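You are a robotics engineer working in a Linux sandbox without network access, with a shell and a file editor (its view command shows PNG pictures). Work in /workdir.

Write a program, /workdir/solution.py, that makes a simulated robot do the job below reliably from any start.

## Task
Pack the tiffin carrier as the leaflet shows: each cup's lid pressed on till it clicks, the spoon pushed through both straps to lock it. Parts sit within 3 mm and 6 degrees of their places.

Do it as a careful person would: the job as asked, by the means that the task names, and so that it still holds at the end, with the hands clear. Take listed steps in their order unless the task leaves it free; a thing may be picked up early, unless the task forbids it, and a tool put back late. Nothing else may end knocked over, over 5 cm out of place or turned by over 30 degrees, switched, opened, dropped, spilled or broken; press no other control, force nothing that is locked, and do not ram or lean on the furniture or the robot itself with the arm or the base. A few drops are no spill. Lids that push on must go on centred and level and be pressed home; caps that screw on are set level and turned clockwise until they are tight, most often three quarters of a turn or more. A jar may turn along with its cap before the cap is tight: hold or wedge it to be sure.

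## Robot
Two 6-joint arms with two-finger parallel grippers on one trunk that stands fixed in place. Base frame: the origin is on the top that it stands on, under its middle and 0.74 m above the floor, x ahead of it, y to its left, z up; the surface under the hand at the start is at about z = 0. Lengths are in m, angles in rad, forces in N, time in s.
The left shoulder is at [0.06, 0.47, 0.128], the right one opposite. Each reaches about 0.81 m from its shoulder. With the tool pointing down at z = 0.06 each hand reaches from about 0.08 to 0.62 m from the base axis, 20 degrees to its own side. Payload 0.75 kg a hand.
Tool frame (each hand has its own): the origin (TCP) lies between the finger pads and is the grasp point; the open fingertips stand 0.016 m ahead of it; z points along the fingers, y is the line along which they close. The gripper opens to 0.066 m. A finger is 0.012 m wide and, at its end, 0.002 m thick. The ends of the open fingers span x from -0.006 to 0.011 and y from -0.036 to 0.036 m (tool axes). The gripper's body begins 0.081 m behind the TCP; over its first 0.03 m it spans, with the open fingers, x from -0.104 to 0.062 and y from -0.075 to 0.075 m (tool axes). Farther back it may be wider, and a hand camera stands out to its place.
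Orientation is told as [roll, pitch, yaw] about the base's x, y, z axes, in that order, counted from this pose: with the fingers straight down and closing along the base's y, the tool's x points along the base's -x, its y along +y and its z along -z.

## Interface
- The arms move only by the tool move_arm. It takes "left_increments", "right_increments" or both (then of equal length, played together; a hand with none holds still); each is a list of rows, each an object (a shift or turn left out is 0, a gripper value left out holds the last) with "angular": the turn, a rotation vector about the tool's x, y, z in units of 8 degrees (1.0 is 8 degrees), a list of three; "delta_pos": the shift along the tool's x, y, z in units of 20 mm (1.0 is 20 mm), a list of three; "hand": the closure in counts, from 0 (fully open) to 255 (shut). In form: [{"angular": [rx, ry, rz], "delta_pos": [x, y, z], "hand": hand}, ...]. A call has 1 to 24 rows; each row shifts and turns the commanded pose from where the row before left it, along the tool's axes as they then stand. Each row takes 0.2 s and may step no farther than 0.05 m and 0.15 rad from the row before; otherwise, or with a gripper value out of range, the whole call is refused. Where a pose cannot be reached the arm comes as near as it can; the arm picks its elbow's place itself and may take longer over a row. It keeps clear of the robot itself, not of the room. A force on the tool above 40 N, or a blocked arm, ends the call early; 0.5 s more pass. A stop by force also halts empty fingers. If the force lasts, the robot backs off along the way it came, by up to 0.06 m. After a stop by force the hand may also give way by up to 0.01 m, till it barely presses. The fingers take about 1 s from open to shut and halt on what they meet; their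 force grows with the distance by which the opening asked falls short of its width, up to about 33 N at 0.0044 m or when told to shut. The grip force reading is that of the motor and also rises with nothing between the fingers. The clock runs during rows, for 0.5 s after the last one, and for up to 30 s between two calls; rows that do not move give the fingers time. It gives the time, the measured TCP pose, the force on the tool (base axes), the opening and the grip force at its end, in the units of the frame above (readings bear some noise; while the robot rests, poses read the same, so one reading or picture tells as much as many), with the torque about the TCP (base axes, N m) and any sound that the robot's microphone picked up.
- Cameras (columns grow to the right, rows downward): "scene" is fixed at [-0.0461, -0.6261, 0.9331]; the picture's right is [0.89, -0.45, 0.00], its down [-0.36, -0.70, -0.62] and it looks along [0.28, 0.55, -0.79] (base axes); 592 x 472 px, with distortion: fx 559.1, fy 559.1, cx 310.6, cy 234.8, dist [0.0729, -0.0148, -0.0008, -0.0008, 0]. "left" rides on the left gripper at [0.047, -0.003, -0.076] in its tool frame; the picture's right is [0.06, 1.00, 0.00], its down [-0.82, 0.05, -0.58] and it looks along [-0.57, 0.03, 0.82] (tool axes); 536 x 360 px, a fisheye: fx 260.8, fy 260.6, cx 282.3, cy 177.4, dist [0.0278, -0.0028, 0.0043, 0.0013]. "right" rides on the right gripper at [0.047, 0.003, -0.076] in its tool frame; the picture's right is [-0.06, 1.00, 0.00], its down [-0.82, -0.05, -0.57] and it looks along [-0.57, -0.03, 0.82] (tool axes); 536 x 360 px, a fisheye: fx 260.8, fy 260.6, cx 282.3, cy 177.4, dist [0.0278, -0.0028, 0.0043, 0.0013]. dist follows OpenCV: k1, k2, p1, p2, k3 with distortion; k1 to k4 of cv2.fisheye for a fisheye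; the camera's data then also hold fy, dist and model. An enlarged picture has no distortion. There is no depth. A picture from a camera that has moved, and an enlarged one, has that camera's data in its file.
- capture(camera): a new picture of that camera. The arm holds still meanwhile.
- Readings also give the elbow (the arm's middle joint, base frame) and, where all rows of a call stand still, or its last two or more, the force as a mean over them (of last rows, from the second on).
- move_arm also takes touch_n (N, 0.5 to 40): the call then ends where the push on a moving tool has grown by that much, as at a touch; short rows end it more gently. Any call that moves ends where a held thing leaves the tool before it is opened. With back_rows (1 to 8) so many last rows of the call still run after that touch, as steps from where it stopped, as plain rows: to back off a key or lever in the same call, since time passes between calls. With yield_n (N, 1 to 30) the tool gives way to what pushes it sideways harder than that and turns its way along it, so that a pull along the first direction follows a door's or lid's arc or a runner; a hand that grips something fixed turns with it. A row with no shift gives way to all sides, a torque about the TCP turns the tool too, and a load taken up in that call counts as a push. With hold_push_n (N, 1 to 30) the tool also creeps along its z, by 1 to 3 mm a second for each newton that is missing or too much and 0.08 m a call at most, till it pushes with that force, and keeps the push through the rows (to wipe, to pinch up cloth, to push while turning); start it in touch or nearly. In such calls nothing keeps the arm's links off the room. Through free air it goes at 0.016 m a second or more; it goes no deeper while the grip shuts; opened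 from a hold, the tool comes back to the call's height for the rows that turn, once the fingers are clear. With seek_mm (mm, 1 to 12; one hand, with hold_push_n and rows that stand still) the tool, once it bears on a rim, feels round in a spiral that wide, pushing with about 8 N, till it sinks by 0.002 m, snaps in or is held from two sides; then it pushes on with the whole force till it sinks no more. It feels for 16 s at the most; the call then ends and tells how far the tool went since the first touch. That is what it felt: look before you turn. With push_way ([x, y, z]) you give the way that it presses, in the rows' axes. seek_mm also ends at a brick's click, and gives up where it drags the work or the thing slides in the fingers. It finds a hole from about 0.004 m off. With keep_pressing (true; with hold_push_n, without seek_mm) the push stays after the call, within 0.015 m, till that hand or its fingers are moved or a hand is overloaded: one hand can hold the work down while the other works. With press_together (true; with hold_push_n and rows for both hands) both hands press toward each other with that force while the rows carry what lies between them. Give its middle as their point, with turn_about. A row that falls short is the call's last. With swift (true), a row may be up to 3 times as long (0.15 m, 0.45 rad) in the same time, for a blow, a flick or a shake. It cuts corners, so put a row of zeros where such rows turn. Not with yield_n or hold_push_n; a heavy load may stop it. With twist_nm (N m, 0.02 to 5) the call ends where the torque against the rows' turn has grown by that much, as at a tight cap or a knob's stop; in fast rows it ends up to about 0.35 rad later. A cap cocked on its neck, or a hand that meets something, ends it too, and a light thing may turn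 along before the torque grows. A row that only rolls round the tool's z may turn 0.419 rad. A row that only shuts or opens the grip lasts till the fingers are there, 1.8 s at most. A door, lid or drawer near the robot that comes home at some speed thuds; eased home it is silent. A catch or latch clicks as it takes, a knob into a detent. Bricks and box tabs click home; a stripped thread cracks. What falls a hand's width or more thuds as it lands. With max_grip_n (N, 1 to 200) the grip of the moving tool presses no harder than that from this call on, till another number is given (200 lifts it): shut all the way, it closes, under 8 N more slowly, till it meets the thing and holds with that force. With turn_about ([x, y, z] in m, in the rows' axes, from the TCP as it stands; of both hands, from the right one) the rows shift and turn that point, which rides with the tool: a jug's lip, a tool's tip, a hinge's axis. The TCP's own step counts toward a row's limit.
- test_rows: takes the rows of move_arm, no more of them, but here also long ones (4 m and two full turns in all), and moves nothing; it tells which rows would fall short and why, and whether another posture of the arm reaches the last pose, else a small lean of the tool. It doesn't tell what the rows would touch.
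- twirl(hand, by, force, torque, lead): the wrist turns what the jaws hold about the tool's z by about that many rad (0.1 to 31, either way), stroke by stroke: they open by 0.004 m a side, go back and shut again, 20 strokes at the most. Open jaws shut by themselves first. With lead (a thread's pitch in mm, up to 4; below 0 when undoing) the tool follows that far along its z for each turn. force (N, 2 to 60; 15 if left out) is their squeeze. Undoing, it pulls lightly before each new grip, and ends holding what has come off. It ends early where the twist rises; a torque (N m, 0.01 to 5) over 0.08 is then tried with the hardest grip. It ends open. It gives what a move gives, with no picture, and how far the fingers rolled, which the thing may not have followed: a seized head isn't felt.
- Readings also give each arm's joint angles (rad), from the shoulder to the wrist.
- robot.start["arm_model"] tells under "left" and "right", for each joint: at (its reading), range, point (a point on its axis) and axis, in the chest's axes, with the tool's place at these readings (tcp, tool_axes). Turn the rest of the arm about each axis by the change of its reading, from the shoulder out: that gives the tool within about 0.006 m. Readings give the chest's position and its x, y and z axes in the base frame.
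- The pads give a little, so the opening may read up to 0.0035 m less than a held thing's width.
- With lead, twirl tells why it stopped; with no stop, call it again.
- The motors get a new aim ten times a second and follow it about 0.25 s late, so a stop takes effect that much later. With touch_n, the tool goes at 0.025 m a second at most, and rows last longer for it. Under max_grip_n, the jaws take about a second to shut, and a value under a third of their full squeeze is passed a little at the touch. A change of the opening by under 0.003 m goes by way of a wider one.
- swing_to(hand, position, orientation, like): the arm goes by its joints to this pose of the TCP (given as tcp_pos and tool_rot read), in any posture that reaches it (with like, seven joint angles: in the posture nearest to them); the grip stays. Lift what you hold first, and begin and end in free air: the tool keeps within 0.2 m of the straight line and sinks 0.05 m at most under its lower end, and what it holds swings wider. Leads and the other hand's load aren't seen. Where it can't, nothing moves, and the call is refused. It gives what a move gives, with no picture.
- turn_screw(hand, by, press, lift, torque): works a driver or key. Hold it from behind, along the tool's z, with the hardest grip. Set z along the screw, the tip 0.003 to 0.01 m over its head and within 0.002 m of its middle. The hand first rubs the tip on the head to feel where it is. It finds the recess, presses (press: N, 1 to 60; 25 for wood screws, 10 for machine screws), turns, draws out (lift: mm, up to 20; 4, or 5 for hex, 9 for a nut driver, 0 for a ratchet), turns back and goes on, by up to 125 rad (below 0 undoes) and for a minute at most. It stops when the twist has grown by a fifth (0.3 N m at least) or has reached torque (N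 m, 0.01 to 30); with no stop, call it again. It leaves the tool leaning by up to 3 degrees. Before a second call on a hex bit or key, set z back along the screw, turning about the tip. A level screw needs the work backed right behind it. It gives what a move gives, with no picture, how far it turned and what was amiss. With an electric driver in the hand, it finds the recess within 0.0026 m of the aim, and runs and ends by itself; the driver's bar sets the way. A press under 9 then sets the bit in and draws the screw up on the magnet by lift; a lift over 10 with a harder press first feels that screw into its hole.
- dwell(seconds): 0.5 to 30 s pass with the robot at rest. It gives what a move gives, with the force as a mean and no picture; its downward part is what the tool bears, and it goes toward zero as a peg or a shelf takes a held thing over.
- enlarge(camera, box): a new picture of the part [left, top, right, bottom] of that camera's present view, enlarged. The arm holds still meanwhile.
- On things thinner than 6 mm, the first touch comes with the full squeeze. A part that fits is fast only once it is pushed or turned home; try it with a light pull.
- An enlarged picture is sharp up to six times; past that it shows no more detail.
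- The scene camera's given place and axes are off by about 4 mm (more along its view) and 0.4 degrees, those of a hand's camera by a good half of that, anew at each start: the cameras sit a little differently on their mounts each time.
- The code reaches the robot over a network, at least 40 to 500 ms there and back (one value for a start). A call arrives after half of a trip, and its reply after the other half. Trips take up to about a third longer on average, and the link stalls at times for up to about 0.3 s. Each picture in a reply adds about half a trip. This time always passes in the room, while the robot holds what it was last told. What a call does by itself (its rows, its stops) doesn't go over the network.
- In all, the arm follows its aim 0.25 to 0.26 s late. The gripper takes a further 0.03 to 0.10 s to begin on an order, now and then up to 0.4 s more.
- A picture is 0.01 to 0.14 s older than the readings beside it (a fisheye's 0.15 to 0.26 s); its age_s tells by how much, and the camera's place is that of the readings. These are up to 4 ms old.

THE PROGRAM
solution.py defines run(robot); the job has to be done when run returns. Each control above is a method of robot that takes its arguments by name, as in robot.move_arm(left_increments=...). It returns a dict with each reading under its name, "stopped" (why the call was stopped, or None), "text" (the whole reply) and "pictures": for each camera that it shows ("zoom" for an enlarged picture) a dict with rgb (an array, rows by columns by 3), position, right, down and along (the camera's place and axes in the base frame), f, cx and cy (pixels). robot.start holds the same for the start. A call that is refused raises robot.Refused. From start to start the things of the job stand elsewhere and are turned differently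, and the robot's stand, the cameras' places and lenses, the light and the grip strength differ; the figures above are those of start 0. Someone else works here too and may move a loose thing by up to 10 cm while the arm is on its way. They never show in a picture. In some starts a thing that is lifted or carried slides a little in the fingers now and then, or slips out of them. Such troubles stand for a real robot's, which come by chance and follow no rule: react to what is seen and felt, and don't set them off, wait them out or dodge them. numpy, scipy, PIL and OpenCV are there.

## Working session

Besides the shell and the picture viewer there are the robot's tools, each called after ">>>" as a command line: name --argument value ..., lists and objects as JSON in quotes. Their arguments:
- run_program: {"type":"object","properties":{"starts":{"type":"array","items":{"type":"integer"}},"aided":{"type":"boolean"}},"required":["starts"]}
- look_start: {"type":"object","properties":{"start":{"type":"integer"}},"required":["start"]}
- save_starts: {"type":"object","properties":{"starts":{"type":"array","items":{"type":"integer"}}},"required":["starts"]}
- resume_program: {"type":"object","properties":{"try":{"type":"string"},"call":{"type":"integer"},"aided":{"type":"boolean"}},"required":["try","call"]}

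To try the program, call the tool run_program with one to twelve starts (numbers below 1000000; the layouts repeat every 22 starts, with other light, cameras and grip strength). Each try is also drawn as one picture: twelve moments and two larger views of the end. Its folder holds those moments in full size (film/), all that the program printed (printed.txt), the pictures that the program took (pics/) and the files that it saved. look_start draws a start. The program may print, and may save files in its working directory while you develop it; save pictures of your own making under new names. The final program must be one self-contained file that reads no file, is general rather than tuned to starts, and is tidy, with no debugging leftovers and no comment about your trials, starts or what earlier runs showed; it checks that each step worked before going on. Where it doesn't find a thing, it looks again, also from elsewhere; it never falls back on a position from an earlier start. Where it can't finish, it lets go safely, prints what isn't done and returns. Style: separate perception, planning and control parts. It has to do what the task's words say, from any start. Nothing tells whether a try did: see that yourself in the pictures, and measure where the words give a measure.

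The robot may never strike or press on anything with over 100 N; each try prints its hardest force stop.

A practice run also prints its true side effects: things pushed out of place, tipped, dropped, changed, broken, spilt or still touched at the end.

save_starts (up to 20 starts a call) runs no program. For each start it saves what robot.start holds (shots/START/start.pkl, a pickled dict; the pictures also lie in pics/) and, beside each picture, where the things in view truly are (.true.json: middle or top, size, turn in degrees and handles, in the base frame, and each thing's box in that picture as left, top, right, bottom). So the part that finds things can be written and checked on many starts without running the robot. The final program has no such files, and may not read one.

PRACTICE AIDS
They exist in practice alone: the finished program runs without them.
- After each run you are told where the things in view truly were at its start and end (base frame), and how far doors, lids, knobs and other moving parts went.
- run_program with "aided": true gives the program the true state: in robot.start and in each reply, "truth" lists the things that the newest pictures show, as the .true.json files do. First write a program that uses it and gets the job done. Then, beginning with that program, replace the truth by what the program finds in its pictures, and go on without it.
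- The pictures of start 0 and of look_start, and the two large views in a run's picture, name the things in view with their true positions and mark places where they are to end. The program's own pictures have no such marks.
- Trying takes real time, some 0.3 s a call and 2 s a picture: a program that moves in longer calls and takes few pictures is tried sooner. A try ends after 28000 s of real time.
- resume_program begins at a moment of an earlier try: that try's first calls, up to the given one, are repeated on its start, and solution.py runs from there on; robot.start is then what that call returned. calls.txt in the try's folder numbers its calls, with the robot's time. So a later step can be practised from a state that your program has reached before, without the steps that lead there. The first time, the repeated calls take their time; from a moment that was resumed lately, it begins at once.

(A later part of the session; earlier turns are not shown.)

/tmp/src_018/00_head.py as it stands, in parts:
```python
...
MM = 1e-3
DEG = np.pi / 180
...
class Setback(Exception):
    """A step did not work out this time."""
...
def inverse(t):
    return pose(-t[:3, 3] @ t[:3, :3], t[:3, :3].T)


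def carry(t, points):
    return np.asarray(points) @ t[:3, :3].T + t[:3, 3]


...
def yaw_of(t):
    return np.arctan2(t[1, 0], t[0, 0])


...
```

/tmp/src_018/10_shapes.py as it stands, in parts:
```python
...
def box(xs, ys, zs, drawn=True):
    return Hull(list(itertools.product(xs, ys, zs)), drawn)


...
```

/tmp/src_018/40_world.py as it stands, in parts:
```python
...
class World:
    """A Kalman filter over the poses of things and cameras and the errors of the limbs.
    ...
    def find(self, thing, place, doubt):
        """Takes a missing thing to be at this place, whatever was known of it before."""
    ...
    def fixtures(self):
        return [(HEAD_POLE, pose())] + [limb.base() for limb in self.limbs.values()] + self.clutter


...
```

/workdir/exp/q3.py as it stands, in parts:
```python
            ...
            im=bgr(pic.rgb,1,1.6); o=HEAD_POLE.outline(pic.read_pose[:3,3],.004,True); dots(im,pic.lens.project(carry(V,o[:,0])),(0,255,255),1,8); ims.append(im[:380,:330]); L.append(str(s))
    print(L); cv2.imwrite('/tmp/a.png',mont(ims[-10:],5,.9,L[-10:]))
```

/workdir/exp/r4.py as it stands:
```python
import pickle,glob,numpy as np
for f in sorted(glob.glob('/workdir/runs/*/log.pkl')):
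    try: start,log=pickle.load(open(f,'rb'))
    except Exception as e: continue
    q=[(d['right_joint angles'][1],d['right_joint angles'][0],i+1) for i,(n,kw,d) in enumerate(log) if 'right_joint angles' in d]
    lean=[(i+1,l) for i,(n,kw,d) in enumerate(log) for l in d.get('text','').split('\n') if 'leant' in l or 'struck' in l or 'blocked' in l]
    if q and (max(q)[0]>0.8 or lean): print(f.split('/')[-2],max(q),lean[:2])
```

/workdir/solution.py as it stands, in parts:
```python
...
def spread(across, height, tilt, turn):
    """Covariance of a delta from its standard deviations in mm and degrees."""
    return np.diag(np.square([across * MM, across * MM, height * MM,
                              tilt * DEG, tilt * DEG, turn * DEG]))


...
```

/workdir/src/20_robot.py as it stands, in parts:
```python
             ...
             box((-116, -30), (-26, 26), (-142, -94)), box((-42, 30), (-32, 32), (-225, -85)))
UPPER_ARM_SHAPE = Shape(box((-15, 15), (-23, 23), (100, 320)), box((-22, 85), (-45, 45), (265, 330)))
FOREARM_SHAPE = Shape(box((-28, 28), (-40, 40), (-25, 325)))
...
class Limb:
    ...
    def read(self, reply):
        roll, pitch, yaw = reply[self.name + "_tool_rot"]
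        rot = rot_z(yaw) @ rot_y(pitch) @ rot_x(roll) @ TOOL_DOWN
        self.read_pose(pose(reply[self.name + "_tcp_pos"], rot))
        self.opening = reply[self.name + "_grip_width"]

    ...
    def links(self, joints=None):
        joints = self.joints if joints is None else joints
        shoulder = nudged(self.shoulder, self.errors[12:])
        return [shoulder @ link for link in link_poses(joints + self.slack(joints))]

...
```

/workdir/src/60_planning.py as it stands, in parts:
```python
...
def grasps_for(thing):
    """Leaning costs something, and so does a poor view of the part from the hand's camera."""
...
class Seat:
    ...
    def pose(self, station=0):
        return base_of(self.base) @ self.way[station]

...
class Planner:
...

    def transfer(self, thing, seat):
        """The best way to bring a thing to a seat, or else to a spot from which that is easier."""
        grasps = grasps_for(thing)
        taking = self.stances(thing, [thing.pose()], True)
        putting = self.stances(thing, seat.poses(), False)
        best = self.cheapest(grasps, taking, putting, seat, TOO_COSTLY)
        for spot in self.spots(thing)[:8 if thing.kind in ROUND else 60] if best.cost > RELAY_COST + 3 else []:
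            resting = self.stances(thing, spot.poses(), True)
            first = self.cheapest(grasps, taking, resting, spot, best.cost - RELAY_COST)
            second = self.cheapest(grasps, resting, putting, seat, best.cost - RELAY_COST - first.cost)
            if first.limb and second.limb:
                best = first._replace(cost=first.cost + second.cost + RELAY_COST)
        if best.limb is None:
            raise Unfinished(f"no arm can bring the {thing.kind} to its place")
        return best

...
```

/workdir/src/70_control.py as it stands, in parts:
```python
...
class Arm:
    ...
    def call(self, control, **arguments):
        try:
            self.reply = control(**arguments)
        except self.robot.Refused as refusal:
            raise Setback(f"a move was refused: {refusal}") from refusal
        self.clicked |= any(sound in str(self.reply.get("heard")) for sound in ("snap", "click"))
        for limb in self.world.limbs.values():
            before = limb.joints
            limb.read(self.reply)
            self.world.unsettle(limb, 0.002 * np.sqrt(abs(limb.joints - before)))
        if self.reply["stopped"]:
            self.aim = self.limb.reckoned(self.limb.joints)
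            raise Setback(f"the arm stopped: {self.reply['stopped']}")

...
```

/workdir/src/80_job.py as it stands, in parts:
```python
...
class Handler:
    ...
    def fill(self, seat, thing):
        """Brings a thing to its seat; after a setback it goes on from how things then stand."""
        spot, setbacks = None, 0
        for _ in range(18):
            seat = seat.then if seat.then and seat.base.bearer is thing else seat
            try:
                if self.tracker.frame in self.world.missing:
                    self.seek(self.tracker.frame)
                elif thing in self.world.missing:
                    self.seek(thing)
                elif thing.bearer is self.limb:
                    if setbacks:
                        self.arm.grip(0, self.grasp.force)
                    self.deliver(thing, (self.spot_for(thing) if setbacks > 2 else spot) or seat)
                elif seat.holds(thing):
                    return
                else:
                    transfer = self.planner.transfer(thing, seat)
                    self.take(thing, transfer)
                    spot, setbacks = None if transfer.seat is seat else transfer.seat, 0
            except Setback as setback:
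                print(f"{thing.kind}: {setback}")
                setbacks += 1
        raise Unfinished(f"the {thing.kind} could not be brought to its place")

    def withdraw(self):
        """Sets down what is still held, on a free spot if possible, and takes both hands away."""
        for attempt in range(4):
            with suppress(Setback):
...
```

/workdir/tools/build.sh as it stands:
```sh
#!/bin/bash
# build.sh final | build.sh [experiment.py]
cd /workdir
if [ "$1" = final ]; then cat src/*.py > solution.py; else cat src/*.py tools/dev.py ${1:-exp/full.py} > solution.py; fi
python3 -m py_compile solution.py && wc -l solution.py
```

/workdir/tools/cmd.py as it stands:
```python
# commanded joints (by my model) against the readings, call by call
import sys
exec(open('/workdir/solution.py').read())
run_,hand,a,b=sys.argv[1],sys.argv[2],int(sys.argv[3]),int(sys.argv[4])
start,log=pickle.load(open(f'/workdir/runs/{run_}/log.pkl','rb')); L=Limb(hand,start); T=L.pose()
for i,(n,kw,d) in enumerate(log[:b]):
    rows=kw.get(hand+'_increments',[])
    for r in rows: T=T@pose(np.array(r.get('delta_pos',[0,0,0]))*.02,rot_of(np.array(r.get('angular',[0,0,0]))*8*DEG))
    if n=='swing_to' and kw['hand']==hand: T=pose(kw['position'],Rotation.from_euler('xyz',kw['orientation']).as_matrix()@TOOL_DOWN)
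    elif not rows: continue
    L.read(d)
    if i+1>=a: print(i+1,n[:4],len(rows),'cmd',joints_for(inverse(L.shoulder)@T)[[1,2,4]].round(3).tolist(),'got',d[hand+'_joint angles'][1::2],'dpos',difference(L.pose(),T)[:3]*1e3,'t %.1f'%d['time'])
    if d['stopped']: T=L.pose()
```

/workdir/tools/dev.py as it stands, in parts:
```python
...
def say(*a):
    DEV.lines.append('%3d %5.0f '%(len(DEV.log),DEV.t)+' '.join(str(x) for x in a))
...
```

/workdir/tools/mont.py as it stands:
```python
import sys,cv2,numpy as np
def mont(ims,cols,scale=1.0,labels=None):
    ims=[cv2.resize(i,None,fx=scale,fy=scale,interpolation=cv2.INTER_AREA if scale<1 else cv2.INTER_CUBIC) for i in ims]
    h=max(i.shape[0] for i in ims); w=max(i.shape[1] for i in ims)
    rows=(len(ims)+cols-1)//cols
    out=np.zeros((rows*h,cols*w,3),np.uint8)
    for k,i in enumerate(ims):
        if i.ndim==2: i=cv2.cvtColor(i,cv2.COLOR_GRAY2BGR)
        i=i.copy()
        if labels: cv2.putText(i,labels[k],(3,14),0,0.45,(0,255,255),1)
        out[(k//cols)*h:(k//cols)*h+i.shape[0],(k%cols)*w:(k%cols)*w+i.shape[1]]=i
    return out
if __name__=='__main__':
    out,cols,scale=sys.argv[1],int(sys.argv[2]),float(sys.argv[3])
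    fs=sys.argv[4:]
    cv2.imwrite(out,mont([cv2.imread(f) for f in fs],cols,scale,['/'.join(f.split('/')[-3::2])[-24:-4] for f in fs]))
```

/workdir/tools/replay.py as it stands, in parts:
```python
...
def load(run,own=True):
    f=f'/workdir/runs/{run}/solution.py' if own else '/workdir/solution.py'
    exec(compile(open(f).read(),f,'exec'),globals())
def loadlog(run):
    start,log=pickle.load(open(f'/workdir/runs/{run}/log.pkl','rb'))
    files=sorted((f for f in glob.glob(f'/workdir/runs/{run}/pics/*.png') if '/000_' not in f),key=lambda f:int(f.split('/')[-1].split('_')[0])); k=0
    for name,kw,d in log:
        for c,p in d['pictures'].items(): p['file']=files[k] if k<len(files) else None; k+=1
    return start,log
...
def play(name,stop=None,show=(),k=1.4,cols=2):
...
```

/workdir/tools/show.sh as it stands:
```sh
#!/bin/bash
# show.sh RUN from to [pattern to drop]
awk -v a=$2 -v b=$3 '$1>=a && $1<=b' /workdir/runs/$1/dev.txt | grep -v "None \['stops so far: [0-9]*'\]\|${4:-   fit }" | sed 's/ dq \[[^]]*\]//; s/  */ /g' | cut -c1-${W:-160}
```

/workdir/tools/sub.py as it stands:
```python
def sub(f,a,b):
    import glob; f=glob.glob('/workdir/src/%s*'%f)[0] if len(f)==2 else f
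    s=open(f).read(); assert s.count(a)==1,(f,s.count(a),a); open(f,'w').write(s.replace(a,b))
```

```bash
cd /workdir && export OMP_NUM_THREADS=1 OPENBLAS_NUM_THREADS=1 && sed -i 's#runs/\*/log#runs/0[12]*/log#' exp/r4.py && python3 exp/r4.py | cut -c1-260; tools/show.sh 021_start80 774 806 '   fit \|hardest' 
```

```text
011_start11 (0.822, 1.115, 1) []
013_start12 (0.892, 1.045, 461) []
013_start3 (0.984, 0.588, 350) []
017_start56 (0.88, 0.637, 719) []
017_start65 (0.892, 0.634, 771) []
018_start70 (1.063, 0.611, 673) []
018_start75 (0.84, 0.658, 233) []
018_start80 (0.962, 0.599, 860) [(21, 'stopped in row 15 (right hand): the arm was blocked; the commanded pose is now the measured one')]
018_start83 (0.915, 0.333, 818) []
018_start85 (0.99, 0.492, 992) []
019_start80 (1.107, 0.557, 124) [(21, 'stopped in row 15 (right hand): the arm was blocked; the commanded pose is now the measured one'), (23, 'stopped in row 13 (right hand): the arm was blocked; the commanded pose is now the measured one')]
019_start85 (1.216, 0.426, 89) []
020_start80 (1.011, 0.606, 66) []
020_start85 (1.004, 0.496, 47) []
021_start71 (0.998, 0.415, 893) []
021_start72 (0.991, 0.405, 859) [(700, 'the right upper arm leant on something, up to 24 N'), (701, 'the right upper arm leant on something, up to 39 N')]
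021_start80 (1.068, 0.599, 784) [(784, 'the right upper arm leant on something, up to 35 N'), (785, 'the right upper arm leant on something, up to 20 N')]
021_start84 (0.888, 0.606, 866) []
776 988 mv r [ 554 -140 310] miss [ 1.4 1.5 -0.6] F [13.3, 10.0, 9.0]
777 988 see frame True n 889 q s73/s73 sur 0 [ 0. -0. -0.] [ 0. -0. 0.] err [-10.3 -12.3 -0.4] yaw 0.2 tilt 0.2/0
778 992 mv r [ 574 -125 93] miss [ 0. -0.1 1.1] F [-8.1, -5.7, -4.2]
779 993 grip 66.0 -> 65.9 0.1
780 993 see spoon True n 137 q r88/r91 sur 2 [ 0.2 0.1 -0.1] [ 0. -0. -0.] err [-11.1 -10.6 -0.5] yaw 0.5 tilt 0.3/0
781 996 mv r [ 584 -117 45] miss [-0.3 1.3 -3.3] F [22.8, 17.1, 2.9]
782 996 see spoon True n 250 q r87/r93 sur 7 [ 0.2 -0. -0.1] [ 0.1 -0.1 0. ] err [-10.9 -10.6 -0.6] yaw 0.5 tilt 0.2/0
783 997 mv r [ 585 -118 45] miss [ 0.1 -0.5 -0.8] F [-13.9, -9.0, -4.1]
784 999 ** SETBACK the arm stopped: stopped in row 6 (right hand): the force on the tool passed its limit at 40 N (the readings are from after the stop); the co
784 999 == plan spoon at [561. -63.] by right cost 23.2/13.7 w 13 lean -0 RELAY [220. -0.] cpu 2
786 1004 mv r [ 572 -127 100] miss [-0.4 -1.1 -0.3] F [0.6, -0.9, -2.3]
787 1006 grip 66.0 -> 65.9 0.0
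788 1006 see spoon True n 132 q r93/r94 sur 0 [-0. 0. -0.] [ 0. -0. 0.] err [-10.8 -10.7 -0.7] yaw 0.5 tilt 0.3/0
789 1008 mv r [ 585 -119 48] miss [ 1.1 -0.6 0.4] F [-2.6, -0.8, -1.1]
790 1008 see spoon True n 248 q r94/r93 sur 1 [ 0. 0. -0.] [ 0.1 -0.1 0. ] err [-10.8 -10.7 -0.7] yaw 0.5 tilt 0.3/0
791 1010 mv r [ 591 -115 29] miss [ 0.7 -0.8 4.4] F [-11.7, -7.5, -1.4]
792 1012 mv r [ 591 -113 25] miss [-0.1 0.7 3.7] F [-23.2, -15.3, -2.9]
793 1013 mv r [ 591 -114 21] miss [-0.2 0. -0.4] F [-1.4, -1.2, -1.4]
794 1015 grip 0.0 -> 12.5 9.1
795 1017 mv r [ 590 -114 35] miss [-1. -0.4 -6.1] F [-3.2, -2.4, -4.4]
796 1017 see spoon True n 306 q r87/r87 sur 1 [0.2 0.5 0.9] [ 0.6 0.3 -1.4] err [-10.4 -9.1 -0.6] yaw 0.1 tilt 1.0/1
799 1025 mv r [190 -48 250] miss [ 0.5 1.1 -0.4] F [2.8, 17.9, 8.0]
801 1025 see spoon True n 288 q r90/r88 sur 1 [ 0.2 0.1 -0.2] [-0.5 -0.9 -0.1] err [-6.7 -8.1 -2.1] yaw 0.3 tilt 1.6/2
801 1025 AT spoon True [ 2.3 -0.4 233. ] [ 0.8 -0.1 0.3] tip [-119.9 77.2 237.2]
803 1031 mv r [190 -49 63] miss [1.2 0.7 1.8] F [2.6, 12.8, 1.1]
805 1031 see spoon True n 286 77 q r88/r90/s79/s78 sur 1 3 [0.2 0.9 0.4] [ 0.2 0.9 -0.3] err [-6.6 -7.3 -1.6] yaw -0.1 tilt 1.5/3
805 1031 AT spoon True [-3.3 0.3 47.6] [-0.9 0.2 -0.1] tip [-119.3 74.9 52.2]
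806 1034 mv r [189 -50 25] miss [ 0.2 -0.2 1.6] F [0.8, 5.4, 0.7]
```

```bash
cd /workdir && export OMP_NUM_THREADS=1 OPENBLAS_NUM_THREADS=1 && python3 tools/cmd.py 021_start80 right 776 795 | cut -c1-200; cat > exp/r5.py <<'E'
import sys
exec(open('/workdir/tools/replay.py').read())
name=sys.argv[1]
load(name)
k=play(name,30); w=k['P'].world
start,log=loadlog(name)
L=w.limbs['right']
rack=[t.pose() for t in w.things if t.kind=='rack']
print(name,(rack[0][:3,3]*1e3).round(1).tolist(),round(yaw_of(rack[0])/DEG,1))
for i,(n,kw,d) in enumerate(log):
    if 'right_joint angles' in d and d['right_joint angles'][1]>0.93 and n in('move_arm','swing_to') and i<int(sys.argv[2]):
        L.read(d); up=L.links()[0]
        ps=[(carry(inverse(up)@rack[0],np.array([0,y,204])*MM)*1e3).round(0).tolist() for y in (-53,0,53,106)]
        print('  ',i+1,L.joints[:3].round(3).tolist(),[p for p in ps if abs(p[1])<60],'LEAN' if 'leant' in d['text'] else '')
E
for r in 021_start80 021_start71 018_start70 018_start85; do python3 exp/r5.py $r 2000 2>&1 | tail -14 | cut -c1-200; done
```

```text
776 move 20 cmd [0.584, 0.487, 1.416] got [0.625, 0.469, 1.424] dpos [  5.2   4.1 -19.1] t 987.7
778 move 17 cmd [0.877, 0.598, 1.325] got [0.911, 0.592, 1.337] dpos [ -1.7  -1.2 -20.5] t 991.9
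779 move 1 cmd [0.877, 0.598, 1.325] got [0.911, 0.592, 1.337] dpos [ -1.6  -1.1 -20.2] t 993.3
781 move 8 cmd [0.98, 0.542, 1.269] got [1.021, 0.539, 1.272] dpos [ -3.2  -0.6 -25.8] t 995.8
783 move 3 cmd [0.985, 0.544, 1.262] got [1.021, 0.546, 1.265] dpos [ -2.9  -2.2 -23.9] t 997.1
784 move 6 cmd [1.05, 0.485, 1.255] got [1.068, 0.475, 1.269] dpos [-1.9 -2.1 -9.5] t 998.8
785 swin 0 cmd [1.032, 0.477, 1.264] got [1.066, 0.475, 1.274] dpos [ -3.8  -2.3 -23.1] t 1001.9
786 move 9 cmd [0.832, 0.664, 1.269] got [0.859, 0.679, 1.264] dpos [ -1.9  -1.8 -22.3] t 1004.3
787 move 1 cmd [0.832, 0.664, 1.269] got [0.859, 0.672, 1.274] dpos [ -1.9  -1.9 -19.4] t 1005.5
789 move 9 cmd [0.932, 0.648, 1.183] got [0.965, 0.649, 1.185] dpos [ -2.   -2.6 -22.2] t 1008.1
791 move 6 cmd [0.998, 0.595, 1.168] got [1.023, 0.6, 1.173] dpos [ -2.9  -3.2 -18.7] t 1010.1
792 move 4 cmd [1.009, 0.586, 1.167] got [1.035, 0.588, 1.173] dpos [ -3.8  -1.8 -18.9] t 1011.5
793 move 4 cmd [1.009, 0.586, 1.167] got [1.044, 0.586, 1.175] dpos [ -3.8  -2.3 -22.4] t 1012.8
794 move 1 cmd [1.009, 0.586, 1.167] got [1.04, 0.592, 1.166] dpos [ -3.3  -2.  -22.4] t 1015.0
795 move 6 cmd [1.001, 0.537, 1.22] got [1.038, 0.548, 1.22] dpos [ -4.1  -2.6 -28.8] t 1016.8
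021_start80 [206.3, -372.0, 0.0] 0.1
   781 [0.602, 1.019, 0.544] [[14.0, -45.0, 171.0], [30.0, -1.0, 196.0], [46.0, 42.0, 222.0]] 
   783 [0.598, 1.018, 0.551] [[14.0, -44.0, 171.0], [30.0, -0.0, 196.0], [46.0, 43.0, 221.0]] 
   784 [0.598, 1.066, 0.48] [[6.0, -44.0, 171.0], [21.0, -0.0, 197.0], [35.0, 43.0, 223.0]] LEAN
   785 [0.598, 1.065, 0.481] [[6.0, -44.0, 171.0], [21.0, -0.0, 197.0], [36.0, 43.0, 223.0]] LEAN
   789 [0.596, 0.966, 0.648] [[23.0, -44.0, 170.0], [40.0, -0.0, 194.0], [58.0, 44.0, 219.0]] 
   791 [0.596, 1.022, 0.603] [[13.0, -44.0, 171.0], [29.0, -0.0, 196.0], [45.0, 44.0, 221.0]] 
   792 [0.599, 1.036, 0.587] [[11.0, -44.0, 171.0], [27.0, -1.0, 197.0], [42.0, 43.0, 222.0]] 
   793 [0.599, 1.042, 0.588] [[10.0, -44.0, 171.0], [25.0, -1.0, 197.0], [41.0, 43.0, 222.0]] 
   794 [0.599, 1.039, 0.595] [[10.0, -44.0, 171.0], [26.0, -1.0, 197.0], [42.0, 43.0, 222.0]] 
   795 [0.598, 1.036, 0.554] [[11.0, -44.0, 171.0], [27.0, -1.0, 197.0], [42.0, 43.0, 222.0]] 
   797 [0.598, 1.037, 0.549] [[11.0, -44.0, 171.0], [26.0, -1.0, 197.0], [42.0, 43.0, 222.0]] 
021_start71 [217.6, -471.0, 0.0] 0.1
   889 [0.418, 0.959, 0.839] [[30.0, -17.0, 172.0], [43.0, 31.0, 190.0]] 
   891 [0.416, 0.991, 0.857] [[25.0, -17.0, 173.0], [36.0, 32.0, 192.0]] 
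   892 [0.416, 0.997, 0.855] [[23.0, -17.0, 173.0], [35.0, 32.0, 192.0]] 
   893 [0.416, 0.997, 0.856] [[24.0, -17.0, 173.0], [35.0, 32.0, 192.0]] 
   894 [0.416, 0.944, 0.83] [[33.0, -16.0, 172.0], [45.0, 32.0, 190.0]] 
   896 [0.416, 0.944, 0.828] [[33.0, -17.0, 172.0], [45.0, 32.0, 190.0]] 
018_start70 [218.5, -366.0, 0.0] -1.5
   664 [0.61, 0.984, 0.646] [[20.0, -46.0, 168.0], [37.0, -4.0, 195.0], [54.0, 39.0, 222.0]] 
   665 [0.61, 0.984, 0.663] [[20.0, -46.0, 168.0], [37.0, -4.0, 195.0], [54.0, 39.0, 222.0]] 
   667 [0.613, 1.009, 0.741] [[16.0, -47.0, 168.0], [32.0, -5.0, 196.0], [48.0, 38.0, 223.0]] 
   669 [0.608, 1.053, 0.751] [[9.0, -46.0, 169.0], [24.0, -4.0, 197.0], [38.0, 39.0, 225.0]] 
   670 [0.613, 1.05, 0.757] [[9.0, -47.0, 169.0], [24.0, -4.0, 197.0], [39.0, 38.0, 225.0]] 
   671 [0.611, 1.051, 0.745] [[9.0, -46.0, 169.0], [24.0, -4.0, 197.0], [39.0, 38.0, 225.0]] 
   672 [0.612, 1.062, 0.727] [[7.0, -47.0, 169.0], [22.0, -4.0, 197.0], [36.0, 38.0, 226.0]] 
   673 [0.611, 1.06, 0.745] [[7.0, -46.0, 169.0], [22.0, -4.0, 197.0], [37.0, 38.0, 225.0]] 
   674 [0.612, 1.061, 0.735] [[7.0, -47.0, 169.0], [22.0, -4.0, 197.0], [37.0, 38.0, 226.0]] 
   675 [0.612, 1.06, 0.738] [[7.0, -47.0, 169.0], [22.0, -4.0, 197.0], [37.0, 38.0, 226.0]] 
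   676 [0.612, 1.0, 0.719] [[17.0, -47.0, 168.0], [34.0, -4.0, 196.0], [50.0, 38.0, 223.0]] 
   678 [0.612, 1.0, 0.713] [[17.0, -47.0, 168.0], [34.0, -4.0, 196.0], [50.0, 38.0, 223.0]] 
   979 [0.495, 0.972, 0.731] [[29.0, -34.0, 177.0], [42.0, 13.0, 196.0]] 
   980 [0.494, 0.975, 0.721] [[28.0, -34.0, 177.0], [41.0, 14.0, 196.0]] 
   981 [0.493, 0.972, 0.704] [[29.0, -34.0, 177.0], [42.0, 14.0, 196.0]] 
   982 [0.493, 0.971, 0.708] [[29.0, -34.0, 177.0], [42.0, 14.0, 196.0]] 
   983 [0.493, 0.961, 0.606] [[31.0, -34.0, 176.0], [44.0, 14.0, 196.0]] 
   984 [0.493, 0.964, 0.61] [[30.0, -34.0, 176.0], [43.0, 14.0, 196.0]] 
   985 [0.493, 0.956, 0.514] [[32.0, -34.0, 176.0], [45.0, 14.0, 195.0]] 
   986 [0.493, 0.956, 0.514] [[32.0, -34.0, 176.0], [45.0, 14.0, 195.0]] 
   988 [0.493, 0.981, 0.627] [[27.0, -34.0, 177.0], [40.0, 14.0, 196.0]] 
   990 [0.492, 0.981, 0.706] [[27.0, -34.0, 177.0], [40.0, 14.0, 196.0]] 
   991 [0.491, 0.99, 0.7] [[26.0, -34.0, 177.0], [38.0, 14.0, 197.0]] 
   992 [0.492, 0.989, 0.702] [[26.0, -34.0, 177.0], [38.0, 14.0, 197.0]] 
   993 [0.492, 0.964, 0.621] [[30.0, -34.0, 176.0], [43.0, 14.0, 196.0]] 
   995 [0.491, 0.966, 0.603] [[30.0, -34.0, 177.0], [43.0, 14.0, 196.0]] 
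```

```bash
cd /workdir && cat tools/sub.py; grep -n "class Setback" -A8 src/00_head.py; cat tools/fake.py; cat tools/fsum.sh; cat tools/dev.py
```

```text
def sub(f,a,b):
    import glob; f=glob.glob('/workdir/src/%s*'%f)[0] if len(f)==2 else f
    s=open(f).read(); assert s.count(a)==1,(f,s.count(a),a); open(f,'w').write(s.replace(a,b))
27:class Setback(Exception):
28-    """A step did not work out this time."""
29-
30-
31-class Unfinished(Exception):
32-    """The job cannot go on."""
33-
34-
35-# ======================================================================================
# a kinematic stand-in for the robot: tests the planning and catches plain bugs before a real try
import sys,pickle,json,numpy as np
exec(compile(open(__import__('os').environ.get('SOL','/workdir/solution.py')).read(),'solution.py','exec'))
from scipy.spatial.transform import Rotation as Rot
from multiprocessing import Pool
class Fake:
    class Refused(Exception): pass
    def __init__(s,n):
        s.d=pickle.load(open(f'/tmp/world{n}.pkl','rb')); s.start=s.d['start']; s.start.pop('truth',0)
        s.truth=pickle.load(open(f'/tmp/sv{n}.pkl','rb'))['truth']
        s.T={h:Limb(h,s.start).pose() for h in HANDS}; s.w={h:0.066 for h in HANDS}; s.t=0
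    def rep(s):
        r=dict(s.start,pictures={},stopped=None,text='time',time=s.t)
        for h in HANDS:
            r[h+'_tcp_pos']=s.T[h][:3,3].tolist(); r[h+'_tool_rot']=Rot.from_matrix(s.T[h][:3,:3]@TOOL_DOWN).as_euler('xyz').tolist(); r[h+'_grip_width']=s.w[h]
        return r
    def swing_to(s,**k): return s.rep()
    def move_arm(s,**k):
        json.dumps(k); s.t+=1
        for h in HANDS:
            rows=k.get(h+'_increments',[]); assert len(rows)<=24
            for r in rows:
                d=np.array(r.get('delta_pos',[0,0,0]))*.02; a=np.array(r.get('angular',[0,0,0]))*8*DEG; assert norm(d)<=.05 and norm(a)<=.15
                s.T[h]=s.T[h]@pose(d,rot_of(a)); s.t+=.2
                if 'hand' in r: s.w[h]=.066*(1-r['hand']/255) or G['H'].grasp.width
        return s.rep()
G={}
Arm.command=lambda s,j,w,push=None: j
_press=Arm.press
def press(s,*a): _press(s,*a); s.clicked=True
Arm.press=press
Eyes.hand_picture=Eyes.scene_picture=Eyes.calibrate=Eyes.overview=lambda *a,**k: None
Eyes.measure=lambda *a,**k: True
class Search:
    def __init__(s,*a): pass
    def __getattr__(s,n): return lambda *a: []
def stock(s,picture):
    w=s.world
    if w.things: return
    for k,T in G['R'].d['things']:
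        if k=='spoon': T[2,3]=.0162
        w.find(next(m for m in w.missing if m.kind==k),T,spread(1,.1,.05,1))
    for m in list(w.missing):
        for t in G['R'].truth:
            T=pose(t['centre'][:2]+[0],rot_z(t['yaw']*DEG))
            if KIND.get(t['name'],t['name'])==m.kind and m in w.missing and all(distance(x,T)>.04 for x in w.things): w.find(m,T,spread(1,.1,.05,1)); say('added',m.kind,T[:2,3]*1e3)
    say('== frame',(s.frame.pose()[:2,3]*1e3).round(),round(yaw_of(s.frame.pose())/DEG))
Tracker.take_stock=stock; Tracker.check_lugs=Tracker.take_bearings=lambda *a: None
_hi=Handler.__init__
def hi(s,r): _hi(s,r); G['H']=s
Handler.__init__=hi
_route=Planner.route
def route(s,limb,goal,lowest):
    try: return _route(s,limb,goal,lowest)
    except Setback:
        w=s.world; k=sum('NOWAY' in l for l in DEV.lines); say('NOWAY',limb.name,limb.pose()[:3,3]*1e3,limb.joints.round(2).tolist(),goal[:3,3]*1e3,limb.solve(goal).round(2).tolist())
        if k in (0,3): pickle.dump(dict(start=G['R'].start,things=[(t.kind,t.pose(),t.goes_with(limb)) for t in w.things],joints={h:(l.joints,l.opening) for h,l in w.limbs.items()},limb=limb.name,goal=goal,lowest=lowest,ground=w.ground.points),open(f'/tmp/noway{G["n"]}_{k}.pkl','wb'))
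        raise
Planner.route=route
def one(n):
    G['n']=n
    DEV.lines=[]; DEV.log=[]; G['R']=Fake(n); run(G['R'])
    open(f'/tmp/fake{n}.txt','w').write('\n'.join(DEV.lines)+'\n')
    return n
if __name__=='__main__':
    Pool(2).map(one,[int(a) for a in sys.argv[1:]] or [0,1,2,3,26]+list(range(5,22)),1)
for n in ${@:-0 1 2 3 26 5 6 7 8 9 10 11 12 13 14 15 16 17 18 19 20 21}; do f=/tmp/fake$n.txt; echo "$n $(grep '== frame' $f | cut -c13-) relays $(grep -c RELAY $f) t $(tail -1 $f | cut -c4-) $(grep 'SETBACK\|Error' $f | cut -c22-50 | sort | uniq -c | tr -s ' \n' ' ')"; done
# ---------------- development wrapper (never part of the final file) ----------------
import pickle, time, traceback
np.set_printoptions(precision=1, suppress=True, linewidth=200)
KIND={'tiffin frame':'frame','tiffin cover':'cover','locking spoon':'spoon','cup lid':'lid'}
class DEV: log=[]; lines=[]; truth=[]; t=0; npic=0; hook=None; fit=None; qs=[]; marks=[]
def say(*a):
    DEV.lines.append('%3d %5.0f '%(len(DEV.log),DEV.t)+' '.join(str(x) for x in a))
class Rec:
    def __init__(s,r):
        s.r=r; s.start=r.start; s.Refused=r.Refused; DEV.truth=r.start.get('truth',[])
    def __getattr__(s,name):
        def f(**kw):
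            r=getattr(s.r,name)(**kw)
            d={k:v for k,v in r.items() if k!='pictures'}
            d['pictures']={c:{k:v for k,v in p.items() if k!='rgb'} for c,p in r.get('pictures',{}).items()}
            DEV.log.append((name,kw,d)); DEV.t=r.get('time',DEV.t); DEV.truth=r.get('truth') or DEV.truth
            extra=[l for l in r['text'].split('\n') if not l.startswith(('time','left_','right_','chest','left joints','right joints','taken','stops so far'))]
            if (extra and name!='enlarge') or r['stopped']: say('  !!',name,r['stopped'],extra)
            return r
        return f
MID={'frame':101.7,'rice tier':31,'empty tier':31,'pickle cup':16,'chutney cup':16,'lid':10,'cover':25,'spoon':-2.6}
def terr(thing):
    if thing.kind not in MID or not DEV.truth: return ''
    T=thing.pose(); c=carry(T,UP*MID[thing.kind]*MM)
    ts=[t for t in DEV.truth if KIND.get(t['name'],t['name'])==thing.kind]
    if not ts: return ''
    t=min(ts,key=lambda t:norm(t['centre']-c))
    e=(c-t['centre'])*1e3
    if norm(e)>60: return 'err far'
    y='' if thing.kind in ROUND else ' yaw %.1f'%((yaw_of(T)/DEG-t['yaw']+90)%180-90)
    return 'err %s%s tilt %.1f/%s'%(e,y,tilt_of(T)/DEG,t['tilt'])
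def wrap(cls,name,after=None,before=None):
    f=getattr(cls,name)
    def g(s,*a,**k):
        b=before(s,*a,**k) if before else None
        r=f(s,*a,**k)
        if after: after(s,r,b,*a,**k)
        return r
    setattr(cls,name,g)
def _match(s,r,b,picture,anchor,samples,*a):
    DEV.qs.append(picture.camera[0]+str(round(r.quality*100)))
    if not isinstance(anchor,Thing):
        say('   fit',picture.camera,'mount' if anchor else 'align','n',len(samples),'q %.2f'%r.quality,'sur %.0f'%s.world.surprise(*s.reading(r,anchor)),r.delta*1e3)
        if DEV.hook: DEV.hook(picture,anchor,r)
wrap(Eyes,'match',_match)
def _bf(s,r,b,picture,thing,slacks):
    if r:
        DEV.fits.append((r.fit,s.world.surprise(*s.reading(r.fit,thing)) if slacks else 0))
        if DEV.hook: DEV.hook(picture,thing,r.fit)
wrap(Eyes,'best_fit',_bf)
def _m0(s,pictures,thing,*a): DEV.fits=[]; DEV.qs=[]; return thing.pose()
def _m1(s,r,b,pictures,thing,*slacks):
    d=difference(thing.pose(),b)
    if DEV.fits and slacks: say('   see',thing.kind,r,'n',*[len(f.samples) for f,_ in DEV.fits],'q','/'.join(DEV.qs),'sur',*[round(x) for _,x in DEV.fits],d[:3]*1e3,d[3:]/DEG,terr(thing))
wrap(Eyes,'measure',_m1,_m0)
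wrap(Arm,'follow',lambda s,r,b,legs,*a,**k: say('  mv',s.limb.name[0],(s.limb.pose()[:3,3]*1e3).round().astype(int),'miss',difference(s.limb.pose(),s.limb.pose(legs[-1][-1]))[:3]*1e3,'dq',(s.limb.joints-legs[-1][-1])*1e3,'F',s.reply[s.limb.name+'_force']))
wrap(Arm,'press',lambda s,r,b,goal,push,*a,**k: say('  press',push,'off',difference(s.limb.pose(),goal)*1e3,'F',s.reply[s.limb.name+'_force']))
wrap(Arm,'grip',lambda s,r,b,o,*a,**k: say('  grip %.1f -> %.1f'%(o*1e3,s.limb.opening*1e3),s.reply[s.limb.name+'_grasp_force']))
def desc(thing,tr):
    T=thing.pose()@tr.turn@tr.grasp.tool
    return '%s at %s by %s cost %.1f/%.1f w %.0f lean %.0f%s'%(thing.kind,(thing.pose()[:2,3]*1e3).round(),tr.limb.name,tr.cost,tr.grasp.cost,tr.grasp.width*1e3,np.arcsin(T[2,0])/DEG,'' if tr.seat.base else ' RELAY %s'%(tr.seat.pose()[:2,3]*1e3).round())
wrap(Planner,'transfer',lambda s,r,b,thing,seat: say('== plan',desc(thing,r),'cpu %.0f'%(time.process_time()-b)),lambda *a: time.process_time())
def _w(s,r,b,limb,thing,seat):
    d=difference(inverse(seat.pose())@thing.pose()@seat.nearest_turn(thing),pose())
    tip=' tip %s'%(carry(inverse(s.frame.pose())@thing.pose(),[-.119,0,0])*1e3) if thing.kind=='spoon' else ''
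    say('  AT',thing.kind,r,d[:3]*1e3,d[3:]/DEG,tip)
wrap(Tracker,'watch',_w)
_init=Setback.__init__
def _sb(s,*a): _init(s,*a); say('** SETBACK',*a)
Setback.__init__=_sb
def truth_things(w):
    for t in DEV.truth:
        k=KIND.get(t['name'],t['name'])
        thing=next((m for m in w.missing if m.kind==k),None)
        if thing: w.find(thing,pose(t['centre'][:2]+[0.0162 if k=='spoon' else 0],rot_z(t['yaw']*DEG)),spread(1,0.1,0.05,1))
def dev_run(robot,body):
    t0=time.process_time(); R=Rec(robot)
    try: body(R)
    except Exception: say(traceback.format_exc()); print(traceback.format_exc()[-200:])
    say('cpu %.0f'%(time.process_time()-t0))
    if type(robot).__name__ not in ('Fake','Replay'):
        pickle.dump((robot.start,DEV.log),open('log.pkl','wb')); open('dev.txt','w').write('\n'.join(DEV.lines)+'\n')
```

```bash
cd /workdir && export OMP_NUM_THREADS=1 OPENBLAS_NUM_THREADS=1 && mkdir -p /tmp/old && cp /tmp/fake*.txt /tmp/old/ && python3 - <<'E'
import sys; sys.path.insert(0,'tools')
from sub import sub
sub('20','box((-15, 15), (-23, 23), (100, 320))','box((-23, 23), (-23, 23), (100, 320))')
sub('00','''class Unfinished(Exception):''','''class Blocked(Setback):
    """An arm has met something."""


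class Unfinished(Exception):''')
sub('70','''raise Setback(f"the arm stopped:''','''raise Blocked(f"the arm stopped:''')
sub('60','''    def transfer(self, thing, seat):
        """The best way to bring a thing to a seat, or else to a spot from which that is easier."""
        grasps = grasps_for(thing)
''','''    def transfer(self, thing, seat, grasps):
        """The best way to bring a thing to a seat, or else to a spot from which that is easier."""
''')
sub('80','''        spot, setbacks = None, 0
        for _ in range(18):
''','''        grasps, spot, setbacks, blocks = grasps_for(thing), None, 0, 0
        for _ in range(18):
''')
sub('80','self.planner.transfer(thing, seat)','self.planner.transfer(thing, seat, grasps)')
sub('80','''                setbacks += 1
        raise''','''                setbacks += 1
                if isinstance(setback, Blocked):
                    grasps, blocks = [grasp for grasp in grasps if grasp is not self.grasp], blocks + 1
                if blocks > 3:
                    break
        raise''')
sub('/workdir/tools/dev.py',"lambda s,r,b,thing,seat: say('== plan'","lambda s,r,b,thing,seat,g: say('== plan'")
E
tools/build.sh && timeout 570 python3 tools/fake.py > /tmp/fake.out 2>&1; bash tools/fsum.sh; cat /tmp/fake.out | cut -c1-200
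```

```text
2249 solution.py
0  frame [370. 163.] 13 relays 6 t   1240 cpu 26 
1  frame [362.  55.] 87 relays 4 t   1319 cpu 40 
2  frame [376. 152.] 81 relays 5 t   1190 cpu 27 
3  frame [352. 290.] 69 relays 1 t    929 cpu 19 
26  frame [375. 248.] 75 relays 2 t   1039 cpu 22 
5  frame [371. 100.] 83 relays 6 t   1280 cpu 31 
6  frame [184. 151.] 79 relays 3 t   1060 cpu 26 
7  frame [385. 104.] 68 relays 6 t   1278 cpu 37 
8  frame [386. 268.] -53 relays 0 t    726 cpu 16 
9  frame [400. 203.] -87 relays 2 t   1023 cpu 27 
10  frame [370. 128.] -84 relays 6 t   1269 cpu 35 
11  frame [429. 279.] 20 relays 0 t    231 cpu 5 
12  frame [201. 302.] 9 relays 1 t    925 cpu 21 
13  frame [354. 149.] 80 relays 5 t   1193 cpu 29 
14  frame [381. 227.] 87 relays 2 t   1033 cpu 24 
15  frame [363. 229.] -81 relays 2 t   1002 cpu 21 
16  frame [475. 286.] -67 relays 1 t    934 cpu 21 
17  frame [389.  77.] -86 relays 9 t   1522 cpu 52 
18  frame [347. 121.] -87 relays 8 t   1406 cpu 41 
19  frame [367. 136.] 63 relays 4 t   1144 cpu 27 
20  frame [273. 150.] 4 relays 2 t   1029 cpu 29 
21  frame [183. 318.] 3 relays 1 t    919 cpu 23 
Not finished: no arm can bring the lid to its place. Not packed: lid, cover, spoon.
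Not finished: no arm can bring the pickle cup to its place. Not packed: pickle cup, lid, lid, lid, empty tier, chutney cup, chutney cup, chutney cup, lid, lid, lid, cover, spoon.
```

```bash
cd /workdir && for n in 0 1 2 3 26 5 6 7 8 9 10 12 13 14 15 16 17 18 19 20 21; do diff <(grep "== plan" /tmp/old/fake$n.txt | cut -c19- | sed 's/cpu.*//' | grep "by right") <(grep "== plan" /tmp/fake$n.txt | cut -c19-| sed 's/cpu.*//'| grep "by right") | grep '^[<>]' | sed "s/^/$n /"; done; grep -c "plan spoon" /tmp/fake*.txt | grep ":0"
```

```text
26 < lid at [678. -51.] by right cost 10.6/3.3 w 12 lean -50 RELAY [220.  40.] 
26 > lid at [678. -51.] by right cost 10.8/3.6 w 12 lean -54 RELAY [220.  40.] 
5 < lid at [ 719. -154.] by right cost 9.5/3.3 w 12 lean -50 RELAY [180.  40.] 
5 > lid at [ 719. -154.] by right cost 10.2/3.3 w 12 lean -50 RELAY [180.  40.] 
6 < lid at [ 715. -165.] by right cost 7.6/3.0 w 12 lean -45 
6 > lid at [ 715. -165.] by right cost 9.2/3.6 w 12 lean -54 RELAY [260.  -0.] 
8 < lid at [682. -41.] by right cost 14.0/3.6 w 12 lean -54 RELAY [180.  40.] 
8 < spoon at [507.  -0.] by right cost 6.5/1.9 w 13 lean -28 RELAY [260.  -0.] 
14 < spoon at [580. -56.] by right cost 26.2/16.0 w 13 lean -0 RELAY [220.  -0.] 
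14 > spoon at [580. -56.] by right cost 26.9/16.0 w 13 lean -0 RELAY [220.  -0.] 
19 < spoon at [ 614. -114.] by right cost 26.0/13.7 w 13 lean -0 RELAY [180.  -0.] 
19 > spoon at [ 614. -114.] by right cost 27.9/16.0 w 13 lean -0 RELAY [220.  40.] 
/tmp/fake11.txt:0
/tmp/fake8.txt:0
```

```bash
cd /workdir && export OMP_NUM_THREADS=1 OPENBLAS_NUM_THREADS=1 && cat > tools/top.py <<'E'
# top view of a world: draw(world, extra=[(shape,pose,colour)])
import cv2
def draw(w,extra=(),k=800):
    im=np.full((int(.95*k),int(1.35*k),3),255,np.uint8)
    def px(p): return np.c_[(0.75-p[:,1])*k,(0.9-p[:,0])*k].astype(int)
    items=[(s,T,(120,120,120)) for s,T in w.fixtures()]+[(t.shape,t.pose(),{'lid':(200,100,0),'pickle cup':(0,0,220),'chutney cup':(0,160,0)}.get(t.kind,(60,60,60))) for t in w.things]+list(extra)
    for s,T,c in items:
        P=carry(T,s.skin)
        for u in px(P[P[:,2]<.4]): cv2.circle(im,tuple(map(int,u)),1,c,-1)
    g=w.ground; cv2.polylines(im,[px(g.points[g.vertices])],True,(0,200,255))
    for l in w.limbs.values():
        for r in (.62,.73): cv2.circle(im,tuple(map(int,px(l.shoulder[None,:3,3])[0])),int(r*k),(220,220,220))
    return im
E
cat > exp/r6.py <<'E'
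exec(open('/workdir/solution.py').read()); exec(open('/workdir/tools/top.py').read())
ims=[]
for n in (8,11):
    d=pickle.load(open(f'/tmp/world{n}.pkl','rb')); w=World(d['start'])
    for k,T in d['things']: w.find(next(m for m in w.missing if m.kind==k),T,spread(1,.1,.05,1))
    a=draw(w,k=497); s=d['start']['pictures']['scene']['rgb'][...,::-1]
    ims.append(np.hstack([a[:472],s]))
cv2.imwrite('/tmp/a.png',np.vstack(ims))
E
python3 exp/r6.py; sed -n 150,172p src/10_shapes.py; grep -n "def fixtures" -A14 src/40_world.py; grep -n "def find" -A22 src/40_world.py
```

```text
def tier(*filling):
    return Shape(Tube(61.5, 63.9, 6.2, 62), Tube(0, 61.5, 0, 6, foot=58, drawn=False),
                 *lugs((40.5, 52.3)), *filling)


def cover():
    bar = Hull([(u, y, 46 + v) for u, v in ring(3.5) for y in (-35, 35)])
    legs = [Hull([(u, y + v, z) for u, v in ring(3.5) for z in (9, 40)]) for y in (-38.3, 38.3)]
    rails = [box((-50, 50), (side * 6.7, side * 9.2), (8, 10.7)) for side in (-1, 1)]
    return Shape(Tube(0, 64, 7.3, 9), Tube(0, 60, 0, 7.3, drawn=False), bar, *legs, *rails,
                 *lugs((8, 19)))


def spoon():
    def blade(*stations):
        return Hull([(x, side * y, z) for x, y in stations for side in (-1, 1) for z in (-0.6, 0.6)])
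    sections = (1, 0.6), (0.99, -0.4), (0.7, -3.4), (0.25, -5.6)
    bowl = Hull([(96.3 + 23.4 * size * np.cos(a), 16 * size * np.sin(a), z)
                 for a in np.arange(28) * np.pi / 14 for size, z in sections])
    return Shape(blade((-119, 1.8), (-110, 5), (41, 5)), blade((41, 8.6), (75, 5.2)), bowl)

141:    def fixtures(self):
142-        return [(HEAD_POLE, pose())] + [limb.base() for limb in self.limbs.values()] + self.clutter
143-
144-
145-class Eyes:
146-    """Takes pictures and corrects the world model by them."""
147-
148-    def __init__(self, robot, world):
149-        self.robot, self.world = robot, world
150-        self.scene_lens = Lens(robot.start["pictures"]["scene"])
151-
152-    def hand_picture(self, limb):
153-        picture = Picture(self.robot.capture(camera=limb.name)["pictures"][limb.name], limb.name)
154-        start = self.robot.start
155-        mount = inverse(Limb(limb.name, start).pose()) @ camera_pose(start["pictures"][limb.name])
80:    def find(self, thing, place, doubt):
81-        """Takes a missing thing to be at this place, whatever was known of it before."""
82-        slot = self.slots[thing]
83-        self.doubt[slot] = self.doubt[:, slot] = 0
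84-        self.doubt[slot, slot] = doubt
85-        thing.bearer, thing.local = None, place
86-        self.missing.remove(thing)
87-        self.ground = ConvexHull(np.r_[self.ground.points, carry(place, thing.shape.skin[::12])[:, :2]])
88-        if thing not in self.things:
89-            self.things.append(thing)
90-            if thing.kind == "spoon":
91-                self.clutter.append((SPOON_REST, levelled(place, 0)))
92-
93-    def held_by(self, limb):
94-        return next((thing for thing in self.things if thing.bearer is limb), None)
95-
96-    def slopes(self, item, origin):
97-        """How the item's delta about this origin depends on the state."""
98-        if item is None:
99-            return np.zeros((6, len(self.doubt)))
100-        is_limb = isinstance(item, Limb)
101-        result = self.slopes(None if is_limb else item.bearer, origin)
102-        own = item.sensitivity() if is_limb else axes_of(item.bearer)
```

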